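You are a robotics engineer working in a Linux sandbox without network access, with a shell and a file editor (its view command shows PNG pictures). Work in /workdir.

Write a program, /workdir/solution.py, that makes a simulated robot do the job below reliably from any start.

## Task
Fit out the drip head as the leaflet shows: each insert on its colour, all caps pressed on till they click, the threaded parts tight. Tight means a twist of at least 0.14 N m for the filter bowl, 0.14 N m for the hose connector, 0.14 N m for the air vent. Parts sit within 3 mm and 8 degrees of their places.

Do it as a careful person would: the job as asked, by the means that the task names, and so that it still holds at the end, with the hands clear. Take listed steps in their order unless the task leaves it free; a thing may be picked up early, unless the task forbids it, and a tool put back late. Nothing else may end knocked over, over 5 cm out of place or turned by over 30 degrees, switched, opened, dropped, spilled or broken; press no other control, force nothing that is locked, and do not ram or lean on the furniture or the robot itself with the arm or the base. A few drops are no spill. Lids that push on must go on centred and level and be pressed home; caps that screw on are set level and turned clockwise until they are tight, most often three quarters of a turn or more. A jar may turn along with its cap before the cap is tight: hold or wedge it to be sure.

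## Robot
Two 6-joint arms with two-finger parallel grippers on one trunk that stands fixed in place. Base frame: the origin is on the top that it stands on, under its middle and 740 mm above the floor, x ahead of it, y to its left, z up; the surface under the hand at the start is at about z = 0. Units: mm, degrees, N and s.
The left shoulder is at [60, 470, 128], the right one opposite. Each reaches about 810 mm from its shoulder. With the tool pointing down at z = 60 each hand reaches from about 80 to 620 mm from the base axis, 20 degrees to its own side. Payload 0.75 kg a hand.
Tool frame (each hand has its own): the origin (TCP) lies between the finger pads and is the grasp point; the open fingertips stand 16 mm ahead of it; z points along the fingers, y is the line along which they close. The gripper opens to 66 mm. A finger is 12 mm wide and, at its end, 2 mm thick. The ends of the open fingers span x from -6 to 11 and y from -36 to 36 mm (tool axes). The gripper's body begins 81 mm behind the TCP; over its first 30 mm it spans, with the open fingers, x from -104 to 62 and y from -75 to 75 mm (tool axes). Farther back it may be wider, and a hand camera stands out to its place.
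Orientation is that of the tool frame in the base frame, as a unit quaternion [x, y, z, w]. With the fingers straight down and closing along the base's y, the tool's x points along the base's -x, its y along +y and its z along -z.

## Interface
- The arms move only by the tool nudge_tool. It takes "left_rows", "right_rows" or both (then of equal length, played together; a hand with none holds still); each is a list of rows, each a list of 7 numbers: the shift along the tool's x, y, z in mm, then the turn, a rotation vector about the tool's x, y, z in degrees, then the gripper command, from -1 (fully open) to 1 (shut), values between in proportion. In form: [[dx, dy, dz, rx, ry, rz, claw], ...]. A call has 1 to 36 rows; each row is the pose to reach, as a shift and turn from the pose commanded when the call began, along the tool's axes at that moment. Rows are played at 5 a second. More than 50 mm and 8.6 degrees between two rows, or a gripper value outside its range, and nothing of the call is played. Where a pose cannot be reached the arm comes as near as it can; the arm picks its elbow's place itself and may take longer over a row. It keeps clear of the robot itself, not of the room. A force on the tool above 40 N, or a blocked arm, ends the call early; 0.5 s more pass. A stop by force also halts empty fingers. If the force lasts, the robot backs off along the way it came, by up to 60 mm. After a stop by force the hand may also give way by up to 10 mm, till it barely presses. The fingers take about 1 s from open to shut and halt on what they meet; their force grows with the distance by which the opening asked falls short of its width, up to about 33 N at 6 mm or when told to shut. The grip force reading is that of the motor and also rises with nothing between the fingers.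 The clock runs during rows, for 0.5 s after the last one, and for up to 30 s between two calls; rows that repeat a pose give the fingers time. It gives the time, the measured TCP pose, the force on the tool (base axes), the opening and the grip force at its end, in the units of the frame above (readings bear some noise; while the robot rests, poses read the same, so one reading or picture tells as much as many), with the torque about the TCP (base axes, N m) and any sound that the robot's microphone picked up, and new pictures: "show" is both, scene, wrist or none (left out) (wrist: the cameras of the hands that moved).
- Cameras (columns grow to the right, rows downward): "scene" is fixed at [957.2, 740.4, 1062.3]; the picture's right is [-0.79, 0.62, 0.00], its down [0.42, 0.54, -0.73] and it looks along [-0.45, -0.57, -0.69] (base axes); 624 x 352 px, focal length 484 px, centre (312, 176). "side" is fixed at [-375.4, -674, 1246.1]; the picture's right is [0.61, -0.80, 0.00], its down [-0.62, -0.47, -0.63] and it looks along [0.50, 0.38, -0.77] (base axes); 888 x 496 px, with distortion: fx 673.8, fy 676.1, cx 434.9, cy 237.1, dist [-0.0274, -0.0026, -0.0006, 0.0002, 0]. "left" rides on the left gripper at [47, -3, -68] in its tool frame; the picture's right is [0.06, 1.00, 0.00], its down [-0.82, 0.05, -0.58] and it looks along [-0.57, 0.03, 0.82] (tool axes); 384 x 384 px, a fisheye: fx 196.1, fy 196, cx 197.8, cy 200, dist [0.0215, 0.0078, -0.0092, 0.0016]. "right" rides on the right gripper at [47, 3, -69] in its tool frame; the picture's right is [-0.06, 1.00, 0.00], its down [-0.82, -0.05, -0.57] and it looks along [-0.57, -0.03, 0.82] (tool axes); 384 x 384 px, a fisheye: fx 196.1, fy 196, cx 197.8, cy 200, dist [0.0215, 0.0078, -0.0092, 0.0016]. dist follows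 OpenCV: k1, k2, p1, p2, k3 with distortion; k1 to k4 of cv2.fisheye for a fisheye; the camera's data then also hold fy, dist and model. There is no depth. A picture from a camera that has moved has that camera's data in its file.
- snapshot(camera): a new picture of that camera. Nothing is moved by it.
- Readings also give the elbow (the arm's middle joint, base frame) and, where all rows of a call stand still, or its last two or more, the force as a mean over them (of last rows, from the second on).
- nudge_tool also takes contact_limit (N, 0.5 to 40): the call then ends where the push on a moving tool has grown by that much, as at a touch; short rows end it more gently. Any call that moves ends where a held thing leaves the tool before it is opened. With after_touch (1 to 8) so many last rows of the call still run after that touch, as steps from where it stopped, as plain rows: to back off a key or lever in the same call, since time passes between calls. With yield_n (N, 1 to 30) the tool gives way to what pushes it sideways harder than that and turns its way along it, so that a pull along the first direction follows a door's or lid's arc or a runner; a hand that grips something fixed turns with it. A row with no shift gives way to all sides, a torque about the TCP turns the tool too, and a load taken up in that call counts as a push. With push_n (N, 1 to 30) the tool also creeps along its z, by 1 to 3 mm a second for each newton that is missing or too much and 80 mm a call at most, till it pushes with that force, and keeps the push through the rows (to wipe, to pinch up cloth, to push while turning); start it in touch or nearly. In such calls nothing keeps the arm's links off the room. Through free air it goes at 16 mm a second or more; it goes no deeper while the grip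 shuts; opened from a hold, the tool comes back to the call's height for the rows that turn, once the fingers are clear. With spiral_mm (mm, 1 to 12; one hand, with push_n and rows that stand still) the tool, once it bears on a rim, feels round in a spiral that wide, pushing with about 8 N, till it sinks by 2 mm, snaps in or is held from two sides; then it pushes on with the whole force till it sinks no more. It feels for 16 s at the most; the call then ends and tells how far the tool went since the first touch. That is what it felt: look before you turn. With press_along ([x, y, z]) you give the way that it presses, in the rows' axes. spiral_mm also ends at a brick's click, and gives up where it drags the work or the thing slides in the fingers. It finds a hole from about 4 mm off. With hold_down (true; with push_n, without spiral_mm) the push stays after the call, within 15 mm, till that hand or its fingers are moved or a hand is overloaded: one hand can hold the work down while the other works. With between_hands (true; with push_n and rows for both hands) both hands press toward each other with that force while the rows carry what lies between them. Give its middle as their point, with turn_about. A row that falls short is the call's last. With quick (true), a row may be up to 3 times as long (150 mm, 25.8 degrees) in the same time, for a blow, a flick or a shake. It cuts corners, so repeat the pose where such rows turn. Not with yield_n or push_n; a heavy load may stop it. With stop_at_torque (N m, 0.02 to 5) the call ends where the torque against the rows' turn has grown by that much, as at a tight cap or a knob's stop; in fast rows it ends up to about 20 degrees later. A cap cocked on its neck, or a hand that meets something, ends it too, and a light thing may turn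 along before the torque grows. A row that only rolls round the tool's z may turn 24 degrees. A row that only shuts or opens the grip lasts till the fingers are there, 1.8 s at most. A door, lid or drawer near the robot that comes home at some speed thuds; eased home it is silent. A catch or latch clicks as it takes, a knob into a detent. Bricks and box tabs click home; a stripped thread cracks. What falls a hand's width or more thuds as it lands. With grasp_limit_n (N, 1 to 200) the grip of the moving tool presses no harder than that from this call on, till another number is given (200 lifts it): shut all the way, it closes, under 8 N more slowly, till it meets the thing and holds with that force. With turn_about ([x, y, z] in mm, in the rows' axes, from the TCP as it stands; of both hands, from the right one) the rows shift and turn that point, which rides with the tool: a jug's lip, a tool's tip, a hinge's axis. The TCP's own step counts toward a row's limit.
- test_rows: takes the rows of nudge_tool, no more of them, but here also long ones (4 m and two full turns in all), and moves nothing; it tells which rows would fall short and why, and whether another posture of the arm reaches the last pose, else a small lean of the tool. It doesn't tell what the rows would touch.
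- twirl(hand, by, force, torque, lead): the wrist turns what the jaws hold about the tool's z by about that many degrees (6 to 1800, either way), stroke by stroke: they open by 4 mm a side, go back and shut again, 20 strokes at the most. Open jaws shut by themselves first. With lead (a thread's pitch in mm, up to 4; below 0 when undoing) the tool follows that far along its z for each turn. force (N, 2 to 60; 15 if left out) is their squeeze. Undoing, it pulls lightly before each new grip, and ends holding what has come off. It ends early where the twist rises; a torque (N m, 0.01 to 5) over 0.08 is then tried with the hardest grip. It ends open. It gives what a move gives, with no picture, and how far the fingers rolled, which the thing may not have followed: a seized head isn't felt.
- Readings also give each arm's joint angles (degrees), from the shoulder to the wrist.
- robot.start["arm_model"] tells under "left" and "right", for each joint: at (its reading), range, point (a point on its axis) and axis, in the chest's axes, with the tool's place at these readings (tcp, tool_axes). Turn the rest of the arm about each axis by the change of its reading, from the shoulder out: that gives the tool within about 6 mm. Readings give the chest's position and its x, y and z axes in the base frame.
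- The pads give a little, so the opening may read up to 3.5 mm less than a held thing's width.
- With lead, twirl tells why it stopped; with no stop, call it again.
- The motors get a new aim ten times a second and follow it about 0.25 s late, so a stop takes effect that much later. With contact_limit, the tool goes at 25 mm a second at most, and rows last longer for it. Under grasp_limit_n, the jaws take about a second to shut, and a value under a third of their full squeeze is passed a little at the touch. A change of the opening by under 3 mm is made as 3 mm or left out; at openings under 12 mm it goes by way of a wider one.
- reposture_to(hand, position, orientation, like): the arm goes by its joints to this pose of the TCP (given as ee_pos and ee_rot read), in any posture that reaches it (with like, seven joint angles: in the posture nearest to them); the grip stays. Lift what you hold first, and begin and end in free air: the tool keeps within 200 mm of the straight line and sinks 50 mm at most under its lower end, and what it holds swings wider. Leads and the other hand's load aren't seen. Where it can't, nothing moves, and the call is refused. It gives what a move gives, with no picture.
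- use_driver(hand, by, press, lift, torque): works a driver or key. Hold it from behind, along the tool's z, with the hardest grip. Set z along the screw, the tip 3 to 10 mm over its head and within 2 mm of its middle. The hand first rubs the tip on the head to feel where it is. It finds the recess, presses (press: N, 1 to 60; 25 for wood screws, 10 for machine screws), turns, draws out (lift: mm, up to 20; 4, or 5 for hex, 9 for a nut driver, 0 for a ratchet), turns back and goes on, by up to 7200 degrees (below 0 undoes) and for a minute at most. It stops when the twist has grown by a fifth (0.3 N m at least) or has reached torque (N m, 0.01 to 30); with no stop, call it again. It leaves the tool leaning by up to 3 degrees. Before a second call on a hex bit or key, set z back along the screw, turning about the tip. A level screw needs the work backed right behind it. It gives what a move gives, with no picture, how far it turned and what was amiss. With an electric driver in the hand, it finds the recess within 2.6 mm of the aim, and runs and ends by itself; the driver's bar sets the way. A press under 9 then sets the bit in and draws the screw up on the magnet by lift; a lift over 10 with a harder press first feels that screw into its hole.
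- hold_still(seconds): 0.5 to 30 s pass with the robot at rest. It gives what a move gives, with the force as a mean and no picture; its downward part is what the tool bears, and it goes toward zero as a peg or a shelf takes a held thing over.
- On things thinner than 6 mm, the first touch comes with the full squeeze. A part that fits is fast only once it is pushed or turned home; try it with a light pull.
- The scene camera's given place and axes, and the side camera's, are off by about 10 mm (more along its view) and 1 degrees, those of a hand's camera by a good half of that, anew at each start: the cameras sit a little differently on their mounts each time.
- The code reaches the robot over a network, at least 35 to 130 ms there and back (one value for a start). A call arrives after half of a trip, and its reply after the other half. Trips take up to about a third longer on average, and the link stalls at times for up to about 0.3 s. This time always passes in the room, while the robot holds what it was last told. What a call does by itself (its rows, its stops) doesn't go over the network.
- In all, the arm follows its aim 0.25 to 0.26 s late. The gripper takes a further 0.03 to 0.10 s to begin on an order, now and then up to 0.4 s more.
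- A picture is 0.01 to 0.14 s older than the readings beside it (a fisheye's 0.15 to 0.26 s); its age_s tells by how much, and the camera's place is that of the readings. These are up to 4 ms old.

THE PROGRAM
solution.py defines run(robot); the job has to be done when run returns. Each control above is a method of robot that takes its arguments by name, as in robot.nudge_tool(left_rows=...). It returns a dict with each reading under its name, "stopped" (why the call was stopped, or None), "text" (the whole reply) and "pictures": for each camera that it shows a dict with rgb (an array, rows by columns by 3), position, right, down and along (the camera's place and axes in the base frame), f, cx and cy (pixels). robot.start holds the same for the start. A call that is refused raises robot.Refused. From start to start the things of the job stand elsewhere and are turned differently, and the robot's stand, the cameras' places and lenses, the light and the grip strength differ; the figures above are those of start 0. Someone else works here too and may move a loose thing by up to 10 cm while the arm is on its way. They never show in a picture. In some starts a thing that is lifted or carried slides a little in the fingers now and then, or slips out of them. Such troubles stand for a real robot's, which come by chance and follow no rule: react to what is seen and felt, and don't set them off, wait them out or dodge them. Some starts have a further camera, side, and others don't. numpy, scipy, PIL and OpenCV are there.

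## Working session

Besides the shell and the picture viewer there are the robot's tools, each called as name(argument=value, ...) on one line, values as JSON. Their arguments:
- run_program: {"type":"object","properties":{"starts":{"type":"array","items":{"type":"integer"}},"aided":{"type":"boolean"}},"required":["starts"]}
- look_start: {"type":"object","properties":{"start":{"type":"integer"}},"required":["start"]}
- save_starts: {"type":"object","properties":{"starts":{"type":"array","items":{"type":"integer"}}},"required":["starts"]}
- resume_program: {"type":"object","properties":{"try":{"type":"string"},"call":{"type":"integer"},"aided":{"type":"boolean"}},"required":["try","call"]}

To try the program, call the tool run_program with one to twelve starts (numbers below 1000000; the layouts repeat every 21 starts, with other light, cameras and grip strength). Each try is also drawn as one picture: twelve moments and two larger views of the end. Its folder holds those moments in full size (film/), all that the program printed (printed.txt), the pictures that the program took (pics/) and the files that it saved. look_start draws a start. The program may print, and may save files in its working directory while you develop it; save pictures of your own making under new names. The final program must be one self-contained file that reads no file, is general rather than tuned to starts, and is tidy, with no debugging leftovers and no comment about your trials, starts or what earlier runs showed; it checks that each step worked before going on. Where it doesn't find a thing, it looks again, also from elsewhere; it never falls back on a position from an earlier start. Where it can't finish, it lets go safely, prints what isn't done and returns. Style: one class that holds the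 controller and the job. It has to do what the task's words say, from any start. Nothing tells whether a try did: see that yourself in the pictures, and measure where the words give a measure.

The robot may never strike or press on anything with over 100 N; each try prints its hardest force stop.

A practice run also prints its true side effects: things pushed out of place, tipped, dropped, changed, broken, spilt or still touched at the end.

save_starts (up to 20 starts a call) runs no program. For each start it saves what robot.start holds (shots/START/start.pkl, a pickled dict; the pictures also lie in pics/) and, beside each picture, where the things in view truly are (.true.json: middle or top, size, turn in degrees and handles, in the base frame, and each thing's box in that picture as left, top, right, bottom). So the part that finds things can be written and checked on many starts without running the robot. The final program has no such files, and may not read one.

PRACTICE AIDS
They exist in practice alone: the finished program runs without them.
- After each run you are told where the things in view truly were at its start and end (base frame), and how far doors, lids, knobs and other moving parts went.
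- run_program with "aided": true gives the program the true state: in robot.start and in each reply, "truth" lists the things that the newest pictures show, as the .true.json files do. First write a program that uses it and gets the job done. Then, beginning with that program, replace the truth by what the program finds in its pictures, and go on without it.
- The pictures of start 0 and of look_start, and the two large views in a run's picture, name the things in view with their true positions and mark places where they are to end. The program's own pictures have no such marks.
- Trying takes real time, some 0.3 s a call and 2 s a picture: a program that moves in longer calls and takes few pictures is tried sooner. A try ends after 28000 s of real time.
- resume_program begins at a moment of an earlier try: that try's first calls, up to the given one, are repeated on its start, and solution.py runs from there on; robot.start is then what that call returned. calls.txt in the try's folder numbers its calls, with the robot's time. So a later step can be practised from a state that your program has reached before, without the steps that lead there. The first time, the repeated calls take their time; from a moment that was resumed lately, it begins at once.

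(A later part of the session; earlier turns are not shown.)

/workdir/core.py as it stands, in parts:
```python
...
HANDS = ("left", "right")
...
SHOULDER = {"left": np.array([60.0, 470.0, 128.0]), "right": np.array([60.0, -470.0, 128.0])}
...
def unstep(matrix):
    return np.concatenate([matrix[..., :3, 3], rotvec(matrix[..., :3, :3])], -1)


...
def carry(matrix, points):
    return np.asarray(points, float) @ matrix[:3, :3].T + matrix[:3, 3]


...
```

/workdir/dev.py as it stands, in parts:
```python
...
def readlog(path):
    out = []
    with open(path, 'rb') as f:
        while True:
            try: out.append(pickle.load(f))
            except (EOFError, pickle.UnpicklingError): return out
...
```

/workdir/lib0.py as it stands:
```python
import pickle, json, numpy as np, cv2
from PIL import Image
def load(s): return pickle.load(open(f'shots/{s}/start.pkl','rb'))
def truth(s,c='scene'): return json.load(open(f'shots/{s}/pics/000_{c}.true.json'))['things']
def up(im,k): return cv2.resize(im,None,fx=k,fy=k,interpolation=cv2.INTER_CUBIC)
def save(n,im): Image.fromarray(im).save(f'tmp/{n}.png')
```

```bash
cd /workdir && cat src/f_plan.py src/h_job.py
```

```text
    # ------------------------------------------------------------------ planning

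    def clearance(self, tools, opening, ignored=None, carried=None):
        """For each tool pose, the room between the hand (with what it carries) and the nearest obstacle."""
        points, room = hand_points(opening)
        if carried is not None:
            points, room = np.vstack([points, carried[:3, 3]]), np.r_[room, GRIPS[ignored.kind][1] / 2]
        points = np.einsum("nij,pj->npi", tools[:, :3, :3], points) + tools[:, None, :3, 3]
        solids = list(STANDS)
        for part in self.parts:
            if part is not ignored:
                length, radius = SHAPES[part.kind][-1][2], max(c[0] for c in SHAPES[part.kind])
                if tip_of(part.pose) != 90:
                    solids.append((*middle(part)[:2], radius, 0, middle(part)[2] + length / 2 + 8 * (part.kind == "cap")))
                else:
                    solids += [(x, y, radius + 1, 0, z + radius) for x, y, z in carry(part.pose, np.outer((0.1, 0.5, 0.9), length * UP))]
        gaps = [points[..., 2] + 5 * (room == 0)]
        if self.head is not None:
            solids += [(*carry(self.head, (x, y, 0))[:2], radius, 0, z1) for x, y, radius, _, z1, _ in self.head_solids()]
        if self.rack is not None:
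            solids += [(*carry(self.rack, (x, y, 0))[:2], *rest) for x, y, *rest in RACK_COLLARS]
        gaps += [box_gap(frame, box, points) for frame, box in self.boxes()]
        if self.walls is not None:
            cells = np.clip((points - MAP_CORNER)[..., :2] / MAP_CELL, 0, np.subtract(MAP_SIZE, 1))
            lean = np.radians(np.where(np.abs(points[..., 1]) < SHOULDER["left"][1], 25, 0))
            gaps.append(sample(self.walls, cells[..., ::-1]) * np.cos(lean) + points[..., 2] * np.sin(lean) - 5)
        low, high = points.min((0, 1)), points.max((0, 1))
        for x, y, radius, _, top in solids:
            if np.all(np.maximum(low - (x, y, top), (x, y, 0) - high) < (radius + 60, radius + 60, 60)):
                beside, above = np.hypot(points[..., 0] - x, points[..., 1] - y) - radius, points[..., 2] - top
                gaps.append(np.where((beside > 0) & (above > 0), np.hypot(beside, above), np.maximum(beside, above)))
        return (np.min(gaps, 0) - room).min(1)

    def best_tool(self, hand, part, bodies, hold, opening):
        """The cost, pose and room of the best tool that has the part, at one of these poses, in this hold."""
        tools = np.concatenate([spun(body, np.arange(0, 360, 10.0)) for body in bodies]) @ np.linalg.inv(hold)
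        tools = tools[(np.abs(tools[:, 2, 1]) < 0.12) & (tools[:, 2, 2] < -0.45)]
        margin = np.minimum(joint_margin(hand, tools), joint_margin(hand, shifted(tools, 55 * UP)))
        tools, margin = tools[margin > 4], margin[margin > 4]
        if not len(tools):
            return np.inf, None, None
        joints, room = inverse(hand, tools), self.clearance(tools, opening, part)
        cost = (np.where(room < -2, np.inf, 0.25 * np.maximum(8 - room, 0) ** 2) + 0.01 * np.maximum(25 - margin, 0) ** 2
                + np.abs(joints[:, 5]) / 120 + np.abs(joints[:, 3]) / 40
                + 1.5 * part.failures * self.chance.random(len(tools)))
        return cost.min(), tools[cost.argmin()], room[cost.argmin()]

    def ways_to_take(self, part, start, slants):
        """For each hand and slant, the best way to take the part from this pose."""
        kind, bodies, ways = part.kind, [start], []
        length, (height, width) = SHAPES[kind][-1][2], GRIPS[kind]
        if kind in REVERSIBLE:
            bodies.append(start @ pose(length * UP, axis_turn(1, 180)))
        for hand in HANDS:
            for slant in slants:
                options = []
                for higher, spare, extra in ((0, 16, 0), (0, 9, 2), (min(5, length - height - 3), 9, 5)):
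                    hold = nominal_hold(kind, slant, height + higher if abs(slant) < 65 else max(length - height, length / 3))
                    cost, tool, room = self.best_tool(hand, part, bodies, hold, width + spare)
                    options.append(Record(cost=cost + extra + abs(abs(slant) - abs(slants[0])) / 12, hand=hand, hold=hold,
                                          pick=tool, room=room, opening=width + spare))
                    if cost < 4 or tool is None:
                        break
                ways.append(min(options, key=lambda way: way.cost))
        return [way for way in ways if way.cost < np.inf]

    def moves_to(self, part, ways, goal):
        """The best of these ways to put the part at the goal, as a list of one move or none."""
        moves = []
        for way in sorted(ways, key=lambda way: way.cost):
            if not moves or way.cost < moves[0].cost:
                cost, tool, _ = self.best_tool(way.hand, part, [goal], way.hold, GRIPS[part.kind][1] + 8)
                if way.cost + cost < (moves[0].cost if moves else np.inf):
                    moves = [Record(**{**vars(way), "cost": way.cost + cost, "goal": goal, "body": tool @ way.hold})]
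        return moves

    def first_moves(self, part, start, seat, spots, relays):
        """The first moves of chains that take a part from a pose to its seat, by way of free spots if need be."""
        tip, moves = tip_of(start), []
        if tip == 0:
            moves = self.moves_to(part, self.ways_to_take(part, start, (0,) if part.kind in THREADED else SLANTS[0, 0]), seat)
        for next_tip in (0, 90)[:relays]:
            if (tip, next_tip) not in SLANTS or any(move.cost < 15 + tip / 5 for move in moves):
                continue
            ways = self.ways_to_take(part, start, SLANTS[tip, next_tip])
            for spot in spots:
                for heading in range(0, 360, 60 if next_tip else 360):
                    for move in self.moves_to(part, ways, resting(part.kind, spot, 0, next_tip, heading)):
                        later = self.first_moves(part, move.goal, seat, [spot], next_tip // 90)
                        move.cost += 6 + min([other.cost for other in later], default=np.inf)
                        moves += [move] if move.cost < np.inf else []
                if len(moves) > 4:
                    break
        return moves

    def plan(self, part, seat):
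        moves = self.first_moves(part, part.pose, seat, self.free_spots(part, seat), 2)
        if not moves:
            raise self.Setback(f"there is no safe way to move the {part.kind} part")
        return min(moves, key=lambda move: move.cost)

    def stroke(self, hand, body, hold, width):
        """The longest free clockwise turn of the hand round a threaded part: the part's pose at its start, and its angle."""
        bodies = spun(body, np.arange(0, 360, 5.0))
        bodies = bodies[np.argsort(inverse(hand, bodies @ np.linalg.inv(hold))[:, 5])]
        tools = bodies @ np.linalg.inv(hold)
        room = np.where(joint_margin(hand, tools) > 0, self.clearance(tools, width + 9), -np.inf)
        runs = np.flatnonzero(np.diff(np.r_[0, room > min(5, room.max() - 4), 0])).reshape(-1, 2)
        if not len(runs):
            raise self.Setback(f"the {hand} hand has no room to turn")
        first, end = runs[np.diff(runs).argmax()]
        return bodies[first], 5.0 * max(1, end - first - 1)

    def free_spots(self, part, seat, count=14):
        """Roomy spots on the table, the handiest first."""
        taken = ~self.table | np.any([box_gap(frame, box, self.cells) < 0 for frame, box in self.boxes()], 0)
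        for x, y, radius in [c[:3] for c in STANDS] + [(*middle(p)[:2], 20) for p in self.parts if p is not part]:
            taken |= np.hypot(self.cells[..., 0] - x, self.cells[..., 1] - y) < radius
        room = cv2.distanceTransform((~taken).astype(np.uint8), cv2.DIST_L2, 5) * MAP_CELL
        detour = sum(np.linalg.norm(self.cells - end, axis=-1) for end in (middle(part), seat[:3, 3]))
        merit, spots = np.where(room > 40, np.minimum(room, 80) - detour / 12, -np.inf), []
        while len(spots) < count and merit.max() > -np.inf:
            spots.append(self.cells[np.unravel_index(merit.argmax(), MAP_SIZE)])
            merit[np.linalg.norm(self.cells - spots[-1], axis=-1) < 60] = -np.inf
        return spots

    # ------------------------------------------------------------------ the job

    def get_ready(self):
        for hand in HANDS:
            self.measure_mount(self.view(hand, self.robot.start))
        self.find_head()
        for hand in HANDS:
            self.calibrate_arm(hand)
        for hand in HANDS[::-1]:
            self.survey(hand)
        self.raise_walls()

    def choose(self, kind):
        """The loose part of this kind that is surest to be there."""
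        for turned in (12, -12, 24, None):
            known = [part for part in self.parts if part.kind == kind and self.on_table(part)]
            for part in sorted(known, key=lambda part: part.failures / 3 - min(part.votes, 0.6) + tip_of(part.pose) / 300):
                if part.quality < 0.25 and among(part, self.parts):
                    if not among(part, self.inspect(middle(part))):
                        self.parts = [other for other in self.parts if other is not part]
                if among(part, self.parts) and part.kind == kind:
                    return part
            if turned is not None:
                for hand in HANDS[::-1]:
                    self.survey(hand, turned)
        raise self.Setback(f"no {kind} part was found")

    def on_table(self, part):
        cell = np.clip((middle(part) - MAP_CORNER)[:2] / MAP_CELL, 0, np.subtract(MAP_SIZE, 1)).round().astype(int)
        return grown(self.table, 5)[tuple(cell)]

    def seated(self, view, kind, seat):
        """Whether the view shows an insert or the screen standing at its seat."""
        top = SHAPES[kind][-1]
        return self.tinted_share(view, kind, seat, [(top[0] - 1, max(top[1], 23), top[2] - 1, top[3])]) > 0.6

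    def fit(self, kind, spot):
        """Brings one part to its seat on the head."""
        seat, part = self.head @ pose((*spot, HOME[kind])), None
        for _ in range(12):
            try:
                if not among(part, self.parts) or part.kind != kind or part.quality < 0.25 or part.failures > 2:
                    part = self.choose(kind)
                move = self.plan(part, seat)
                self.pick(part, move)
                if move.goal is not seat:
                    self.set_down(move.hand, move.body)
                    continue
                view = self.install(move.hand, move.body)
                if kind in REVERSIBLE and not self.seated(view, kind, seat):
                    raise self.Setback(f"the {kind} part is not at its seat")
                self.fitted.append(Record(kind=kind, seat=(*spot, HOME[kind])))
                return
            except self.Setback as setback:
                trouble = setback
                self.recover(setback, part)
        raise self.Setback(f"the {kind} part could not be fitted")

    def recover(self, setback, part):
        """Frees and lifts the hands after a setback, and looks for what they may have lost."""
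        if part:
            part.failures += 1
        for hand, arm in self.arms.items():
            tool, held = self.tool(hand), arm.held
            if held and self.width(hand) < 4:
                arm.held = arm.hold = None
            if tool[2, 3] < 110:
                self.go(hand, self.raised(hand, tool, max(tool[2, 3] + 40, 100)), stride=10)
            if arm.held:
                self.put_aside(hand)
            elif held:
                self.inspect(tool[:3, 3] * (1, 1, 0))

    def put_aside(self, hand):
        """Stands or lays what the hand holds on the nearest free spot."""
        arm = self.arms[hand]
        part, way = arm.held, Record(cost=0.0, hand=hand, hold=arm.hold)
        part.pose = self.tool(hand) @ arm.hold
        for tip in (0, 90):
            for spot in self.free_spots(part, part.pose):
                for heading in range(0, 360, 60 if tip else 360):
                    for move in self.moves_to(part, [way], resting(part.kind, spot, 0, tip, heading)):
                        return self.set_down(hand, move.body)
        raise self.Setback(f"there is no place to put the {part.kind} part down")

    def run(self):
        try:
            self.get_ready()
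            for kind, spot in STEPS:
                self.fit(kind, spot)
        except self.Setback as setback:
            print(f"Stopped: {setback}.")
            print("Not fitted:", ", ".join(kind for kind, _ in STEPS[len(self.fitted):]))
        for hand in HANDS:
            self.park(hand)
```

```bash
cd /workdir && cat src/g_hands.py && cat dev.py offline.py
```

```text
    # ------------------------------------------------------------------ picking up

    def inspect(self, point, distance=190):
        """Takes stock of what lies round a point, with the nearer free hand that gets there."""
        for hand in sorted(HANDS, key=lambda hand: np.linalg.norm(SHOULDER[hand] - point)):
            for swing in (self.chance.uniform(-40, 40), 0, 70, -70):
                view = not self.arms[hand].held and self.look_at(hand, point, distance, swing)
                if view:
                    return self.take_stock(view)
        return []

    def locate(self, view, part, reaches):
        """Measures a loose part's pose by its outline; False if the view doesn't show it."""
        lying = tip_of(part.pose) == 90
        fit = self.sight_part(view, part.kind, part.pose, (4, 4, 1.2, 0.01, 0.01, 10 if lying else 0.01), reaches)
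        if fit is None or self.tinted_share(view, part.kind, fit.pose, TINTED.get(part.kind, SHAPES[part.kind])) < 0.3:
            return False
        part.pose, part.quality, part.votes = fit.pose, 2.0, 1.5
        return True

    @staticmethod
    def tinted_share(view, kind, body, shape):
        """How much of a shape at this pose shows the tint of this kind of part."""
        tint = next(tint for tint, kinds in KINDS_BY_TINT.items() if kind in kinds)
        area = silhouette(view, body, shape) & (view.free > 0)
        return view.tints[tint][area].mean() if area.any() else 0.0

    def pick(self, part, move):
        """Takes a part between the fingertips and lifts it, correcting the aim on the way down."""
        hand, arm, kind, planned = move.hand, self.arms[move.hand], part.kind, part.pose
        self.park(HANDS[hand == "left"])
        arm.local = np.eye(4)
        hover = max(40, 75 - carry(move.pick, PINCH)[2])
        view = self.travel(hand, self.raised(hand, move.pick, move.pick[2, 3] + hover), move.opening, look=True)
        part.quality = 0.0
        self.take_stock(view)
        if not (among(part, self.parts) and part.kind == kind and self.locate(view, part, (8, 6, 4, 3, 2, 2))):
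            part.votes, part.quality = min(part.votes, 0.3), 0.0
            raise self.Setback(f"the {kind} part is not where it was seen")
        tool = displacement(kind, planned, part.pose) @ move.pick
        change = unstep(np.linalg.inv(move.pick) @ tool)
        if (np.linalg.norm(carry(tool, PINCH) - carry(move.pick, PINCH)) > 12 or np.linalg.norm(change[3:]) > 15
                or joint_margin(hand, tool) < 1 or self.clearance(tool[None], move.opening, part)[0] < min(move.room - 2, 1)):
            raise self.Setback(f"the {kind} part has to be taken another way")
        if not self.locate(self.go(hand, shifted(tool, 15 * UP), stride=10, look=True), part, (4, 3, 2, 2)):
            part.quality = 0.0
            raise self.Setback(f"the {kind} part is no longer under the hand")
        tool = displacement(kind, planned, part.pose) @ move.pick
        self.descend(hand, tool, free=True)
        if np.linalg.norm(carry(self.tool(hand), PINCH) - carry(tool, PINCH)) > 4.5:
            raise self.Setback(f"the fingers did not get down round the {kind} part")
        self.grip(hand, 0)
        if not self.grips(hand, kind):
            self.grip(hand, move.opening)
            part.quality = 0.0
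            raise self.Setback(f"the fingers did not close on the {kind} part")
        self.parts = [other for other in self.parts if other is not part]
        arm.held, arm.hold = part, pinched(np.linalg.inv(self.tool(hand)) @ tool @ move.hold)
        self.measure_hold(self.go(hand, self.raised(hand, tool, tool[2, 3] + hover + 5), stride=12, look=True), 1.0)

    def grips(self, hand, kind):
        """Whether the opening is that of fingers shut on a part of this kind."""
        return -4.5 < self.width(hand) - GRIPS[kind][1] < 2.5

    def measure_hold(self, view, doubt):
        """Measures how the part sits in the fingers: about as before, unless a slip explains the picture better."""
        arm, tool = self.arms[view.hand], self.tool(view.hand)
        if not self.grips(view.hand, arm.held.kind):
            raise self.Setback(f"the {arm.held.kind} part has slipped in the {view.hand} hand")
        along = 0.15 if arm.held.kind == "cap" else 0.7
        same, slipped = (self.sight_part(view, arm.held.kind, tool @ arm.hold, spread, reaches, tool[:3, :3])
                         for spread, reaches in ((doubt * np.array([1, 0.5, along, 0.7, 1.5, 0.01]), (4, 3, 2, 2)),
                                                 ((2.5, 0.4, 4, 0.7, 8, 0.01), (10, 8, 6, 4, 3, 2, 2))))
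        fit = slipped if slipped and slipped.count > 1.3 * (same.count if same else 0) else same
        if fit:
            arm.hold = np.linalg.inv(tool) @ fit.pose
        return fit

    # ------------------------------------------------------------------ putting down

    def descend(self, hand, goal, stride=3.5, **options):
        """Goes down in even steps, which the joints follow best, and sideways to the goal's line at the first of them."""
        drop = self.tool(hand)[2, 3] - goal[2, 3]
        count = int(max(1, round(abs(drop) / stride)))
        reply = self.play(hand, shifted(goal, np.linspace(drop, 0, count + 1)[1:, None] * UP), **options)
        if reply["stopped"]:
            raise self.Setback(f"the {hand} hand was stopped: {reply['stopped']}")
        return reply

    def foot(self, hand):
        return (self.tool(hand) @ self.arms[hand].hold)[:3, 3]

    def holding(self, hand, body, height):
        """The tool pose that has the held part at this pose, but with its foot at this height."""
        return shifted(body, (height - body[2, 3]) * UP) @ np.linalg.inv(self.arms[hand].hold)

    def release(self, hand):
        """Takes the push off, opens the fingers a little and rises; gives the view from there."""
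        arm, tool = self.arms[hand], self.tool(hand)
        self.play(hand, [tool])
        self.grip(hand, self.width(hand) + 10)
        arm.held = arm.hold = None
        return self.go(hand, self.raised(hand, tool, tool[2, 3] + 45), stride=10, look=True)

    def set_down(self, hand, body):
        """Puts the held part on a free spot of the table."""
        part = self.arms[hand].held
        view = self.travel(hand, self.holding(hand, body, body[2, 3] + 25), look=True)
        if self.grips(hand, part.kind):
            self.measure_hold(view, 0.4)
        self.descend(hand, self.holding(hand, body, body[2, 3] + 4), free=True)
        self.descend(hand, self.holding(hand, body, body[2, 3] - 2.5))
        part.pose, part.quality = shifted(body, (self.foot(hand) - body[:3, 3]) * (1, 1, 0)), 0.5
        self.parts.append(part)
        self.take_stock(self.release(hand))

    def enter(self, hand, body):
        """Lowers the held part into, or over, its place on the head; if it lands on the rim, aims afresh."""
        kind = self.arms[hand].held.kind
        entry = ENTRY[kind]
        hover = max(entry + 17, {"cap": 82, "bowl": 108}.get(kind, 0))
        view = self.travel(hand, self.holding(hand, body, hover), look=True)
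        for trial in range(8):
            self.sight_head(view)
            self.measure_hold(view, 0.4 if trial == 0 else 1.0)
            if kind in THREADED and angle_between(self.arms[hand].hold[:3, 2], -UP) > 5:
                raise self.Setback(f"the {kind} part sits too crooked in the fingers to be turned")
            aim = shifted(body, 1.2 * (trial > 1) * axis_turn(2, 150 * trial)[:, 0])
            self.descend(hand, self.holding(hand, aim, entry + 4), free=True)
            self.descend(hand, self.holding(hand, aim, entry - 7))
            if not self.grips(hand, kind):
                raise self.Setback(f"the {kind} part has slipped in the {hand} hand")
            if self.foot(hand)[2] < entry - 2.7:
                return
            view = self.go(hand, self.holding(hand, body, hover), stride=6, look=True)
        raise self.Setback(f"the {kind} part would not go into its place")

    def press(self, hand, body, force):
        """Pushes the held part straight down toward its home."""
        self.play(hand, [self.holding(hand, body, HOME[self.arms[hand].held.kind])] * 5, push=np.linspace(0, force, 5))

    def install(self, hand, body):
        """Puts the held part home on the head and lets go; gives the view from above it."""
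        arm, clicks = self.arms[hand], self.clicks
        kind = arm.held.kind
        if kind in THREADED:
            body, span = self.stroke(hand, body, arm.hold, GRIPS[kind][1])
            self.enter(hand, body)
            self.screw(hand, body, span)
            return self.release(hand)
        self.enter(hand, body)
        self.descend(hand, self.holding(hand, body, HOME[kind]))
        if kind in ("cap", "blank"):
            for force in (12, 21, 28):
                if self.clicks == clicks:
                    self.press(hand, body, force)
            if self.clicks == clicks:
                raise self.Setback(f"the {kind} part did not click")
        elif self.foot(hand)[2] > HOME[kind] + 2.5:
            self.press(hand, body, 8)
        return self.release(hand)

    # ------------------------------------------------------------------ screwing

    def screw(self, hand, body, span):
        """Turns the held part clockwise, stroke by stroke, till it runs home, and tightens it."""
        kind, turned = self.arms[hand].held.kind, 0.0
        start = min(self.foot(hand)[2], HOME[kind] + 3 * PITCH)
        for _ in range(int(6 * 360 / span) + 2):
            before = self.joints(hand)[5]
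            reply = self.roll(hand, span, 10 if turned + span < 2.8 * 360 else 7, stop_at_torque=0.15)
            turned += self.joints(hand)[5] - before
            body = shifted(body, (max(HOME[kind], start - PITCH * turned / 360) - body[2, 3]) * UP)
            if (reply["stopped"] or turned > 3.5 * 360) and self.tighten(hand, body):
                return
            span = self.regrip(hand, body, *GRIPS[kind])
            self.play(hand, [self.tool(hand)], push=3)
        raise self.Setback(f"the {kind} part did not get tight")

    def regrip(self, hand, body, height, width):
        """Opens, rolls back and takes the part on its thread anew; gives the angle by which it can then be turned."""
        arm = self.arms[hand]
        kind, tool = arm.held.kind, self.tool(hand)
        hold = nominal_hold(kind, 0, height)
        body, span = self.stroke(hand, body, hold, width)
        goal = body @ np.linalg.inv(hold)
        above = max(goal[2, 3], body[2, 3] + GRIPS[kind][0] + PINCH[2]) + 7
        self.play(hand, [tool])
        self.grip(hand, self.width(hand) + 9)
        part, arm.held, arm.hold = arm.held, None, None
        self.go(hand, shifted(tool, (above - tool[2, 3]) * UP), stride=8)
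        self.roll(hand, inverse(hand, goal)[5] - arm.offsets[5] - self.joints(hand)[5], 24)
        self.descend(hand, goal, free=True, opening=width + 9)
        self.grip(hand, 0)
        arm.held, arm.hold = part, hold
        if abs(self.width(hand) - width + 1) > 4:
            raise self.Setback(f"the fingers did not close on the {kind} part")
        return span

    def tighten(self, hand, body):
        """Twists the part by small steps, with the firmest grip that it offers; tells whether it took the torque."""
        span = self.regrip(hand, body, *TIGHTENING_GRIPS[self.arms[hand].held.kind])
        torques = [0.0]
        for _ in range(int(min(span, 26) / 1.7)):
            torques.append(self.roll(hand, 1.7, 2, rest=3)[hand + "_moment"][2])
            if min(torques[-2:]) > TIGHT:
                return True
        return False
"""Development harness: logs all calls, saves checkpoints."""
import pickle, time, os, traceback, copy
import numpy as np
np.set_printoptions(precision=2, suppress=True, linewidth=200)
def make(Base):
    class Dev(Base):
        def __init__(s, robot, resume=None):
            s.log = [('start', {}, pickle.load(open(os.path.dirname(resume) + '/log.pkl', 'rb'))[2] if resume else robot.start, '')]; s.tag = ''; s.n = 0; s.known = {}
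            if resume: s.robot = robot; s.clicks = 0
            else: super().__init__(robot)
            if resume:
                d = pickle.load(open(resume, 'rb')); s.__dict__.update(d); s.reading = robot.start
                from core import forward, slack
                for h, a in s.arms.items():
                    if not hasattr(a, 'command'): q = s.joints(h); a.command = forward(h, q - slack(q)[0]); a.doubt = .9
            s.truth = robot.start.get('truth'); s.t0 = time.time(); s.lf = open('log.pkl', 'wb'); pickle.dump(s.log[0], s.lf)
        def call(s, name, **k):
            r = super().call(name, **k); s.n += 1
            if 'truth' in r: s.truth = r['truth']
            st = {h: dict(offsets=a.offsets, mount=a.mount, local=a.local) for h, a in s.arms.items()}
            st['head'] = s.head; st['n'] = s.n
            pickle.dump((name, k, r, s.tag, st), s.lf); s.lf.flush()
            return r
        def checkpoint(s, name=''):
            d = {k: v for k, v in s.__dict__.items() if k not in ('robot', 'log', 'lf', 'reading')}
            pickle.dump(d, open(f'state_{s.n}.pkl', 'wb')); s.say('checkpoint', s.n, name)
        def say(s, *a):
            with open('dev.txt', 'a') as f: print(f"[{s.n} t{s.reading['clock']:.0f}]", *a, file=f)
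    return Dev
def readlog(path):
    out = []
    with open(path, 'rb') as f:
        while True:
            try: out.append(pickle.load(f))
            except (EOFError, pickle.UnpicklingError): return out
def traced(Base):
    from core import tip_of, unstep, carry, middle, PINCH, angle_between, UP, HANDS
    class T(make(Base)):
        def call(s, name, **k):
            r = super().call(name, **k)
            extra = {x: r[x] for x in r if x in ('stopped', 'heard') and r[x] or 'reach' in x}
            if extra: s.say('   !', extra)
            return r
        def near(s, p, d=30):
            T = [t for t in (s.truth or []) if np.linalg.norm(np.array(t['centre'])[:2] - p[:2]) < d]
            return [(t['name'][:9], t['centre'], t['tilt'], t['foot_top_z']) for t in T]
        def plan(s, part, seat):
            m = super().plan(part, seat)
            s.say('plan', part.kind, middle(part), 'tip', tip_of(part.pose), m.hand, 'slant', round(np.degrees(np.arctan2(-m.hold[0, 2], -m.hold[2, 2]))), 'cost', round(m.cost, 1), 'direct' if m.goal is seat else f'RELAY {m.goal[:3,3]}')
            return m
        def locate(s, view, part, *a, **k):
            old = part.pose; ok = super().locate(view, part, *a, **k); s.say('  locate', ok, part.pose[:3, 3], 'moved', (part.pose - old)[:3, 3]); return ok
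        def measure_hold(s, view, *a):
            arm = s.arms[view.hand]; old = arm.hold; f = super().measure_hold(view, *a)
            s.say('  hold', arm.hold[:3, 3], arm.hold[:2, 2], 'd', (arm.hold - old)[:3, 3], f and (f.count, round(float(f.share), 2)), 'w', s.width(view.hand)); return f
        def sight_head(s, view, *a, **k):
            r = super().sight_head(view, *a, **k)
            if s.walls is not None: s.say('  head', r and (r.count, round(float(r.share), 2)), unstep(s.arms[view.hand].local))
            return r
        def state(s, hand, goal=None):
            arm = s.arms[hand]; P = arm.hold[:3, 3] if arm.held else PINCH; t = s.tool(hand); out = ['z %.1f' % carry(t, P)[2]]
            if goal is not None: out += ['err', carry(t, P) - carry(goal, P), 'tilt %.1f' % angle_between(t[:3, 2], goal[:3, 2])]
            return out + ['F', s.reading[hand + '_force'], 'M', s.reading[hand + '_moment']]
        def descend(s, hand, goal, *a, **k):
            r = super().descend(hand, goal, *a, **k); s.say('  desc', *s.state(hand, goal)); return r
        def press(s, hand, body, force, *a, **k):
            r = super().press(hand, body, force, *a, **k); s.say('  press', force, r, *s.state(hand, s.holding(hand, body, body[2, 3]))); return r
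        def release(s, hand, *a, **k):
            p = s.foot(hand); v = super().release(hand, *a, **k); s.say('  released', s.near(p)); return v
        def recover(s, setback, *a, **k):
            s.say('SETBACK', setback); return super().recover(setback, *a, **k)
        def fit(s, kind, spot, *a, **k):
            s.tag = kind; s.say('=====', kind, spot); r = super().fit(kind, spot, *a, **k); s.checkpoint(); return r
        def roll(s, hand, degrees, swing, *a, **k):
            r = super().roll(hand, degrees, swing, *a, **k)
            if degrees > 0: s.say('  roll %.0f q6 %.0f' % (degrees, s.joints(hand)[5]), *s.state(hand), 'w', s.width(hand))
            return r
        def seated(s, view, kind, seat):
            from core import SHAPES
            top = SHAPES[kind][-1]; s.say('  seated %.2f' % s.tinted_share(view, kind, seat, [(top[0] - 1, max(top[1], 23), top[2] - 1, top[3])])); return super().seated(view, kind, seat)
        def inspect(s, point, *a, **k):
            r = super().inspect(point, *a, **k); s.say('  inspect', point, [(p.kind, *middle(p).round().astype(int).tolist(), tip_of(p.pose)) for p in r]); return r
        def survey(s, hand, *a, **k):
            s.say('survey', hand, *a); return super().survey(hand, *a, **k)
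        def run(s):
            try: super().run(); s.say('END', len(s.fitted))
            except Exception: s.say(traceback.format_exc()); s.say('END CRASH', len(s.fitted))
        def get_ready(s):
            s.tag = 'survey'; super().get_ready()
            for h, a in s.arms.items(): s.say(h, 'offs', a.offsets, (a.mount - a.given_mount)[:3, 3])
            s.say('head', unstep(s.head), [(p.kind, *middle(p).round().astype(int).tolist(), round(float(p.votes), 2)) for p in s.parts]); s.checkpoint()
    return T
import os; os.environ['OPENBLAS_NUM_THREADS']='1'
import pickle,time
from core import *
from lib0 import save,up,load,truth
np.set_printoptions(precision=2,suppress=True,linewidth=200)
def job(start): return DripHeadJob(Record(start=start))
def viewof(j,h,r):
    if 'left_ee_pos' in r: j.reading=r
    return j.view(h,r)
def gam(im,k=2): return up((255*(np.clip(im,0,255)/255)**.75).astype(np.uint8),k)
def dots(v,px,k=2,col=(0,255,0)):
    for p in px: cv2.circle(v,tuple(((p+.5)*k-.5).round().astype(int)),1,col,-1)
from dev import readlog
def pics(run,ns,k=1.5,cols=3,crop=None,name='a'):
    L=readlog(f'runs/{run}/log.pkl'); ims=[]
    for n in ns:
        e=[l for l in L[1:] if l[4]['n']==n][0]; p=list(e[2]['pictures'].values())[0]['rgb']
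        if crop: p=p[crop[1]:crop[3],crop[0]:crop[2]]
        im=gam(p,k); cv2.putText(im,f'{n} {e[3]}',(4,18),0,.6,(255,255,255),2); ims.append(im)
    sheet(ims,cols,name)
def sheet(ims,cols,name='a'):
    ims=ims+[0*ims[0]]*(-len(ims)%cols)
    save(name,np.vstack([np.hstack(ims[i:i+cols]) for i in range(0,len(ims),cols)]))
def plot(series,title='',size=(420,320)):
    W,H=size; im=np.full((H,W,3),255,np.uint8)
    X=np.concatenate([np.asarray(s[0],float) for s in series]);Y=np.concatenate([np.asarray(s[1],float) for s in series])
    x0,x1,y0,y1=X.min(),X.max()+1e-9,Y.min(),Y.max()+1e-9
    f=lambda x,y:(int(45+(x-x0)/(x1-x0)*(W-60)),int(H-25-(y-y0)/(y1-y0)*(H-50)))
    for t in np.linspace(0,1,5):
        x,y=x0+t*(x1-x0),y0+t*(y1-y0)
        cv2.line(im,f(x,y0),f(x,y1),(225,)*3); cv2.line(im,f(x0,y),f(x1,y),(225,)*3)
        cv2.putText(im,f'{x:.3g}',(f(x,y0)[0]-14,H-8),0,.38,(0,0,0)); cv2.putText(im,f'{y:.3g}',(2,f(x0,y)[1]+4),0,.38,(0,0,0))
    for s,c in zip(series,[(220,0,0),(0,0,220),(0,150,0),(200,120,0),(150,0,150),(0,150,150)]*3):
        P=[f(x,y) for x,y in zip(*s)]
        for a,b in zip(P,P[1:]): cv2.line(im,a,b,c,1,cv2.LINE_AA)
        for a in P: cv2.circle(im,a,2,c,-1)
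    cv2.putText(im,title,(50,15),0,.5,(0,0,0)); return im
import glob
def restore(run,n=None):
    L=readlog(f'runs/{run}/log.pkl'); j=job(L[0][2])
    f=sorted(glob.glob(f'runs/{run}/state_*.pkl'),key=lambda s:int(s.split('_')[-1][:-4]))
    d=pickle.load(open(f[-1] if n is None else f'runs/{run}/state_{n}.pkl','rb'))
    for k in ('head','sightings'): setattr(j,k,d[k])
    for h in HANDS: j.arms[h].__dict__.update({k:v for k,v in d['arms'][h].__dict__.items() if k in('offsets','mount','finger_fits')})
    return j,L
def views(j,L,tag=None,ns=None):
    out=[]
    for l in L[1:]:
        if (tag is None or l[3]==tag) and (ns is None or l[4]['n'] in ns) and l[2].get('pictures'):
            for h in l[2]['pictures']:
                if h in HANDS: v=viewof(j,h,l[2]); v.n=l[4]['n']; v.truth=l[2].get('truth'); out.append(v)
    return out
def pix(v,P): return project(v.lens,carry(np.linalg.inv(v.camera),P))
def closeup(v,P,size=70,px=280):
    """Perspective crop around a point, world-up at the top."""
    d=unit(P-v.camera[:3,3]); r=unit(np.cross(d,UP)); u=np.cross(r,d); g=np.linspace(-size/2,size/2,px)
    G=P+g[None,:,None]*r-g[:,None,None]*u
    return gam(cv2.remap(v.lens['rgb'],pix(v,G).astype(np.float32),None,cv2.INTER_CUBIC),1),G
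```

```bash
cd /workdir && cat t31.py && ls runs | tr '\n' ' ' && python3 - <<'E'
from offline import *
for d in sorted(glob.glob('runs/015_start*'))+sorted(glob.glob('runs/007_start*')):
    f=sorted(glob.glob(d+'/state_*.pkl'))
    if not f: continue
    s=pickle.load(open(f[0],'rb')); H=s['head']; p=carry(np.linalg.inv(H),SHOULDER['right']); print(d, unstep(H)[[0,1,5]], 'shoulder in head frame',p[:2])
E
python3 -c "
import json;d=json.load(open('/workdir/shots/0/pics/000_scene.true.json'));print(type(d));print(str(d)[:900])"
```

```text
from offline import *
import sys
runs=sys.argv[1:] or ['008_start13','008_start23','008_start9','008_start1']+[f'007_start{s}' for s in (0,6,10,11,15,19,20)]
for run in runs:
    j,L=restore(run)
    for v in views(j,L,'survey'): j.take_stock(v)
    j.raise_walls(); out=[]; t0=time.time()
    for kind,spot in STEPS:
        P=sorted([p for p in j.parts if p.kind==kind and j.on_table(p)],key=lambda p:-min(p.votes,.6)+tip_of(p.pose)/300)
        if not P: out.append(f'{kind}:NONE'); continue
        p=P[0]; seat=j.head@pose((*spot,HOME[kind])); txt=kind[:3]+':'
        try:
            for k in range(3):
                m=j.plan(p,seat); sl=np.degrees(np.arctan2(-m.hold[0,2],-m.hold[2,2]))
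                txt+=f'{m.hand[0]}{sl:.0f}({m.cost:.0f})'
                if m.goal is seat: break
                p.pose=m.goal; txt+='>'
            if kind in THREADED: txt+='s%d/%d'%tuple(j.stroke(m.hand,m.body,nominal_hold(kind,0,G[kind][0]),G[kind][1])[1] for G in (GRIPS,TIGHTENING_GRIPS))
        except j.Setback as e: txt+=f'FAIL{middle(p).round()}'
        out.append(txt); j.parts=[q for q in j.parts if q is not p]; p.seat=(*spot,HOME[kind]); j.fitted.append(p)
    print(run,round(time.time()-t0,1),' '.join(out))
003_start0 004_start1 004_start13 004_start8 005_start1 005_start8 006_start8 007_start0 007_start10 007_start11 007_start13 007_start15 007_start19 007_start20 007_start23 007_start6 007_start9 008_start1 008_start13 008_start23 008_start9 009_start1 009_start13 009_start23 009_start9 010_start8 011_start9 012_start9 013_start9 014_start9 015_start0 015_start10 015_start11 015_start13 015_start15 015_start19 015_start20 015_start9 runs/015_start0 [330.66 -74.21  -0.52] shoulder in head frame [-267.05 -398.24]
runs/015_start11 [335.   -68.63   0.09] shoulder in head frame [-275.63 -400.94]
runs/015_start13 [ 283.08 -174.05   -0.31] shoulder in head frame [-221.49 -297.14]
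runs/015_start15 [ 280.15 -120.92   -0.29] shoulder in head frame [-218.38 -350.19]
runs/015_start19 [334.32 -68.85   0.78] shoulder in head frame [-279.77 -397.36]
runs/015_start20 [344.61 -71.19  -0.09] shoulder in head frame [-283.97 -399.26]
runs/015_start9 [331.83 -72.71   0.34] shoulder in head frame [-274.19 -395.66]
runs/007_start0 [330.79 -73.67  -0.6 ] shoulder in head frame [-266.65 -399.13]
runs/007_start10 [329.24 -71.95   0.29] shoulder in head frame [-271.25 -396.69]
runs/007_start11 [334.81 -68.79   0.22] shoulder in head frame [-276.33 -400.17]
runs/007_start15 [ 278.89 -120.78   -0.09] shoulder in head frame [-218.36 -349.55]
runs/007_start19 [334.49 -67.9    0.77] shoulder in head frame [-279.89 -398.36]
runs/007_start20 [343.79 -71.3    0.12] shoulder in head frame [-284.59 -398.13]
runs/007_start6 [327.73 -69.41   0.19] shoulder in head frame [-269.05 -399.7 ]
runs/007_start9 [331.17 -72.53   0.23] shoulder in head frame [-272.74 -396.39]
<class 'dict'>
{'time_s': 0.0, 'things': [{'name': 'red flow insert', 'centre': [263.0, -17.0, 29.0], 'size': [12.0, 12.0, 34.0], 'yaw': 163.0, 'tilt': 0, 'foot_top_z': [12.0, 46.0]}, {'name': 'blue flow insert', 'centre': [280.0, -430.0, 17.0], 'size': [12.0, 12.0, 34.0], 'yaw': 118.0, 'tilt': 0, 'foot_top_z': [0.0, 34.0], 'box': [251, 125, 255, 134]}, {'name': 'yellow flow insert', 'centre': [126.0, -188.0, 17.0], 'size': [12.0, 12.0, 34.0], 'yaw': -77.0, 'tilt': 0, 'foot_top_z': [0.0, 34.0], 'box': [330, 142, 334, 152]}, {'name': 'yellow flow insert', 'centre': [510.0, -130.0, 17.0], 'size': [12.0, 12.0, 34.0], 'yaw': -77.0, 'tilt': 0, 'foot_top_z': [0.0, 34.0], 'box': [242, 205, 247, 215]}, {'name': 'red flow insert', 'centre': [428.0, -194.0, 17.0], 'size': [12.0, 12.0, 34.0], 'yaw': 125.0, 'tilt': 0, 'foot_top_z':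 [0.0, 34.0], 'box': [253, 181, 258, 191]}, {'name': 'blue flow insert', 'centre': [
```

View /workdir/start0/pics/000_scene.png

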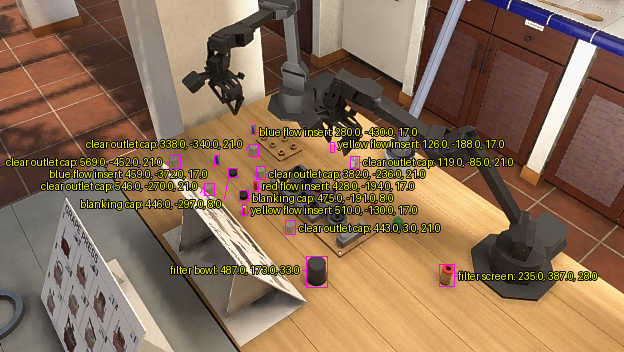

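```bash
cd /workdir && ls shots/9/pics shots/0/pics runs/015_start9 | head -40; grep -n -B3 -A6 "blocked" runs/015_start9/dev.txt | cut -c1-260 | head -40; grep -n -B2 -A4 "force" runs/015_start10/dev.txt | cut -c1-260 | head
```

```text
runs/015_start9:
calls.txt
dev.txt
film
film.png
log.pkl
pics
printed.txt
solution.py
state_105.pkl
state_147.pkl
state_160.pkl
state_173.pkl
state_186.pkl
state_200.pkl
state_43.pkl
state_56.pkl
state_69.pkl
state_81.pkl
state_93.pkl

shots/0/pics:
000_left.json
000_left.png
000_left.true.json
000_right.json
000_right.png
000_right.true.json
000_scene.json
000_scene.png
000_scene.true.json
000_side.json
000_side.png
000_side.true.json

shots/9/pics:
000_left.json
000_left.png
000_left.true.json
000_right.json
182-[200 t404] checkpoint 200 
183-[200 t404] ===== cap (28, 25)
184-[200 t404] plan cap [  57.09 -288.58   15.4 ] tip 0 right slant 0 cost 0.3 direct
185:[201 t408]    ! {'stopped': 'stopped in row 14 (right hand): the arm was blocked (upper arm on something outside); the commanded pose is now the measured one'}
186:[201 t408] SETBACK the right hand was stopped: stopped in row 14 (right hand): the arm was blocked (upper arm on something outside); the commanded pose is now the measured one
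187-[201 t408] plan cap [  57.09 -288.58   15.4 ] tip 0 right slant 0 cost 0.9 direct
188:[202 t409]    ! {'stopped': 'stopped in row 3 (right hand): the arm was blocked (upper arm on something outside); the commanded pose is now the measured one'}
189:[202 t409] SETBACK the right hand was stopped: stopped in row 3 (right hand): the arm was blocked (upper arm on something outside); the commanded pose is now the measured one
190-[202 t409] plan cap [  57.09 -288.58   15.4 ] tip 0 right slant 0 cost 1.0 direct
191:[203 t411]    ! {'stopped': 'stopped in row 5 (right hand): the arm was blocked (upper arm on something outside); the commanded pose is now the measured one'}
192:[203 t411] SETBACK the right hand was stopped: stopped in row 5 (right hand): the arm was blocked (upper arm on something outside); the commanded pose is now the measured one
193:[204 t412]    ! {'stopped': 'stopped in row 4 (right hand): the arm was blocked (upper arm on something outside); the commanded pose is now the measured one'}
194-[205 t415] END 10
1:[9 t25]    ! {'stopped': 'stopped in row 3 (left hand): the force on the tool passed its limit at 40 N (the readings are from after the stop); the commanded pose is now the measured one'}
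2-[10 t30] END 0
```

View /workdir/start0/pics/000_side.png

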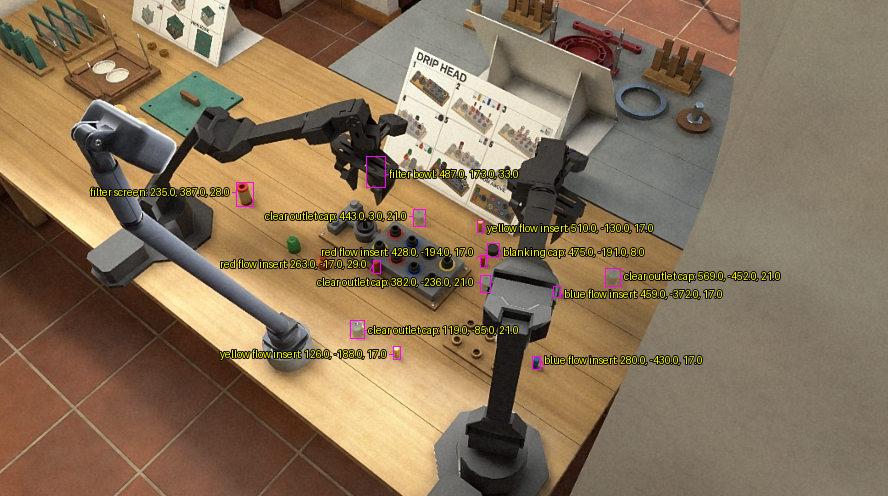

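```bash
cd /workdir && python3 - <<'E'
from offline import *
L=readlog('runs/015_start10/log.pkl')
for l in L[5:]:
    r=l[2]; h='left' if 'left_rows' in l[1] else 'right'
    print(l[4]['n'],h,len(l[1].get(h+'_rows',[])),r[h+'_ee_pos'],r[h+'_joint angles'],r[h+'_force'])
# force vs q3 over all runs
rows=[]
for d in glob.glob('runs/015_start*'):
    L=readlog(d+'/log.pkl')
    for l in L[1:]:
        r=l[2]
        for h in HANDS:
            if h+'_rows' in l[1] and r[h+'_ee_pos'][2]>130: rows.append((r[h+'_joint angles'][3],np.linalg.norm(r[h+'_force']),int(d.split('start')[1])))
R=np.array(rows); R[:,0]=abs(R[:,0])
for a in range(20,160,10):
    m=(R[:,0]>=a)&(R[:,0]<a+10)
    if m.any(): print(a,m.sum(),'max %.1f'%R[m,1].max(),'start',R[m][R[m,1].argmax(),2],'mean %.1f'%R[m,1].mean())
E
```

```text
5 left 8 [368.4, -11.9, 124.0] [60.3, 47.6, 0.0, 35.7, -8.3, 93.3, 57.9] [-18.0, 31.9, -8.6]
6 left 4 [340.3, -55.5, 132.5] [68.7, 43.4, 0.0, 44.8, -20.9, 79.4, 56.1] [13.8, -35.2, 4.1]
7 left 8 [331.2, -24.2, 150.4] [63.7, 25.6, 0.0, 72.4, -8.3, 57.6, 12.1] [11.6, -24.4, 2.7]
8 left 6 [342.5, -41.7, 114.1] [61.5, 48.9, 0.0, 34.9, -1.2, 90.2, -16.3] [-17.8, 32.1, -7.4]
9 left 8 [338.9, -41.4, 119.2] [61.1, 47.1, 0.0, 37.4, 1.0, 88.7, -24.8] [-9.4, 17.5, -4.4]
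10 left 19 [299.4, 442.8, 229.0] [8.0, -22.8, 0.0, 112.6, -1.7, 89.6, 5.1] [13.7, -3.9, 5.7]
20 1 max 36.5 start 13.0 mean 36.5
30 12 max 37.5 start 13.0 mean 29.0
40 31 max 38.0 start 10.0 mean 28.8
50 54 max 32.7 start 13.0 mean 23.8
60 43 max 29.4 start 13.0 mean 17.1
70 46 max 27.2 start 10.0 mean 19.3
80 4 max 20.2 start 13.0 mean 18.8
90 5 max 17.3 start 13.0 mean 14.3
100 54 max 19.4 start 19.0 mean 15.5
110 61 max 15.3 start 10.0 mean 13.0
120 48 max 15.3 start 13.0 mean 11.8
130 2 max 10.7 start 15.0 mean 8.7
```

```bash
cd /workdir && grep -n "left the tool\|thud" runs/*/dev.txt | cut -c1-220; grep -n -B8 -A8 "left the tool" runs/009_start13/dev.txt | cut -c1-230 | head -40; cat stats.py
```

```text
runs/009_start13/dev.txt:40:[100 t220]    ! {'stopped': 'stopped in row 6 (left hand): the held thing left the tool; the commanded pose is now the measured one'}
runs/009_start13/dev.txt:41:[100 t220] SETBACK the left hand was stopped: stopped in row 6 (left hand): the held thing left the tool; the commanded pose is now the measured one
runs/009_start13/dev.txt:68:core.DripHeadJob.Setback: the left hand was stopped: stopped in row 6 (left hand): the held thing left the tool; the commanded pose is now the measured one
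runs/009_start9/dev.txt:119:[75 t394]    ! {'stopped': 'stopped in row 14 (left hand): the held thing left the tool; the commanded pose is now the measured one'}
runs/009_start9/dev.txt:120:[75 t394] SETBACK the left hand was stopped: stopped in row 14 (left hand): the held thing left the tool; the commanded pose is now the measured one
32-[92 t208]   locate True [438.89 288.94  -1.52] moved [-6.86  4.69 -1.52]
33-[93 t209]   locate True [438.97 288.75  -0.76] moved [ 0.08 -0.19  0.76]
34-[94 t210]   desc z 44.4 err [-1.56 -0.36 -6.85] tilt 0.6 F [5.1, -1.2, 6.0] M [0.23, 0.35, -0.06]
35-[94 t210] SETBACK the fingers did not get down round the bowl part
36-[95 t212] plan bowl [438.97 288.75  32.24] up left slant 0 cost 4.2 direct
37-[96 t214]   locate True [439.31 288.95  -1.35] moved [-4.46  4.74 -1.35]
38-[97 t215]   locate True [439.17 288.65  -0.78] moved [-0.15 -0.31  0.58]
39-[98 t216]   desc z 48.7 err [-0.45  0.34 -2.51] tilt 0.3 F [3.4, -1.9, 6.7] M [0.08, 0.4, 0.1]
40:[100 t220]    ! {'stopped': 'stopped in row 6 (left hand): the held thing left the tool; the commanded pose is now the measured one'}
41:[100 t220] SETBACK the left hand was stopped: stopped in row 6 (left hand): the held thing left the tool; the commanded pose is now the measured one
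42-[100 t220] Traceback (most recent call last):
43-  File "solution.py", line 36, in run
44-    for kind,spot in (STEPS[14:] if START in (9,13) else STEPS): s.fit(kind,spot)
45-                                                                 ~~~~~^^^^^^^^^^^
46-  File "/workdir/dev.py", line 69, in fit
47-    s.tag = kind; s.say('=====', kind, spot); r = super().fit(kind, spot, *a, **k); s.checkpoint(); return r
48-                                                  ~~~~~~~~~~~^^^^^^^^^^^^^^^^^^^^^
49-  File "/workdir/core.py", line 1233, in fit
--
60-  File "/workdir/core.py", line 1096, in pick
61-    self.measure_hold(self.go(hand, self.raised(hand, tool, tool[2, 3] + 45), stride=12, look=True), 1.0)
62-                      ~~~~~~~^^^^^^^^^^^^^^^^^^^^^^^^^^^^^^^^^^^^^^^^^^^^^^^^^^^^^^^^^^^^^^^^^^^^^^
63-  File "/workdir/core.py", line 511, in go
64-    return self.follow(hand, poses[1:], opening, look)
65-           ~~~~~~~~~~~^^^^^^^^^^^^^^^^^^^^^^^^^^^^^^^^
66-  File "/workdir/core.py", line 520, in follow
67-    raise self.Setback(f"the {hand} hand was stopped: {reply['stopped']}")
68:core.DripHeadJob.Setback: the left hand was stopped: stopped in row 6 (left hand): the held thing left the tool; the commanded pose is now the measured one
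69-
import sys,glob,re,numpy as np,collections
np.set_printoptions(precision=1,suppress=True,linewidth=200)
vec=lambda s:np.array(s.split(),float)
for d in sorted(glob.glob(f'runs/{sys.argv[1]}_start*')):
    kind='';out=[];ent=collections.Counter();press=[];tq=[];seat=[];ht=[]
    for l in open(d+'/dev.txt'):
        n=l[1:].split()[0]
        if '=====' in l: kind=l.split()[3]; key=(kind,n)
        if m:=re.search(r'hold \[(.*?)\] \[(.*?)\] d \[(.*?)\] (\(.*\)|None)',l):
            dd=vec(m[3]); 
            if np.abs(dd).max()>2.2 or m[4]=='None': out.append(f'{n}:{kind} d{dd} ax{vec(m[2])*57} {m[4]}')
        if '  head ' in l:
            ent[key]+=1
            if 'None' in l and kind not in('connector','vent'): out.append(f'{n}:{kind} nohead')
        if m:=re.search(r'press (\d+)',l): press.append(kind[0]+m[1])
        if m:=re.search(r'roll 2 .*M \[.*, (.*?)\] w',l): tq.append(kind[0]+m[1])
        if m:=re.search(r'seated (.*)',l): seat.append(float(m[1]))
        if m:=re.search(r'roll (\d\d+) q6 (-?\d+)',l): ht.append(m[2])
    print(d[5:],'| retries',{k:v for k,v in ent.items() if v>1},'| press',' '.join(press),'| seated',min(seat,default=0),'\n   tq',' '.join(tq),'\n   q6',' '.join(ht))
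    for o in out: print('    ',o)
```

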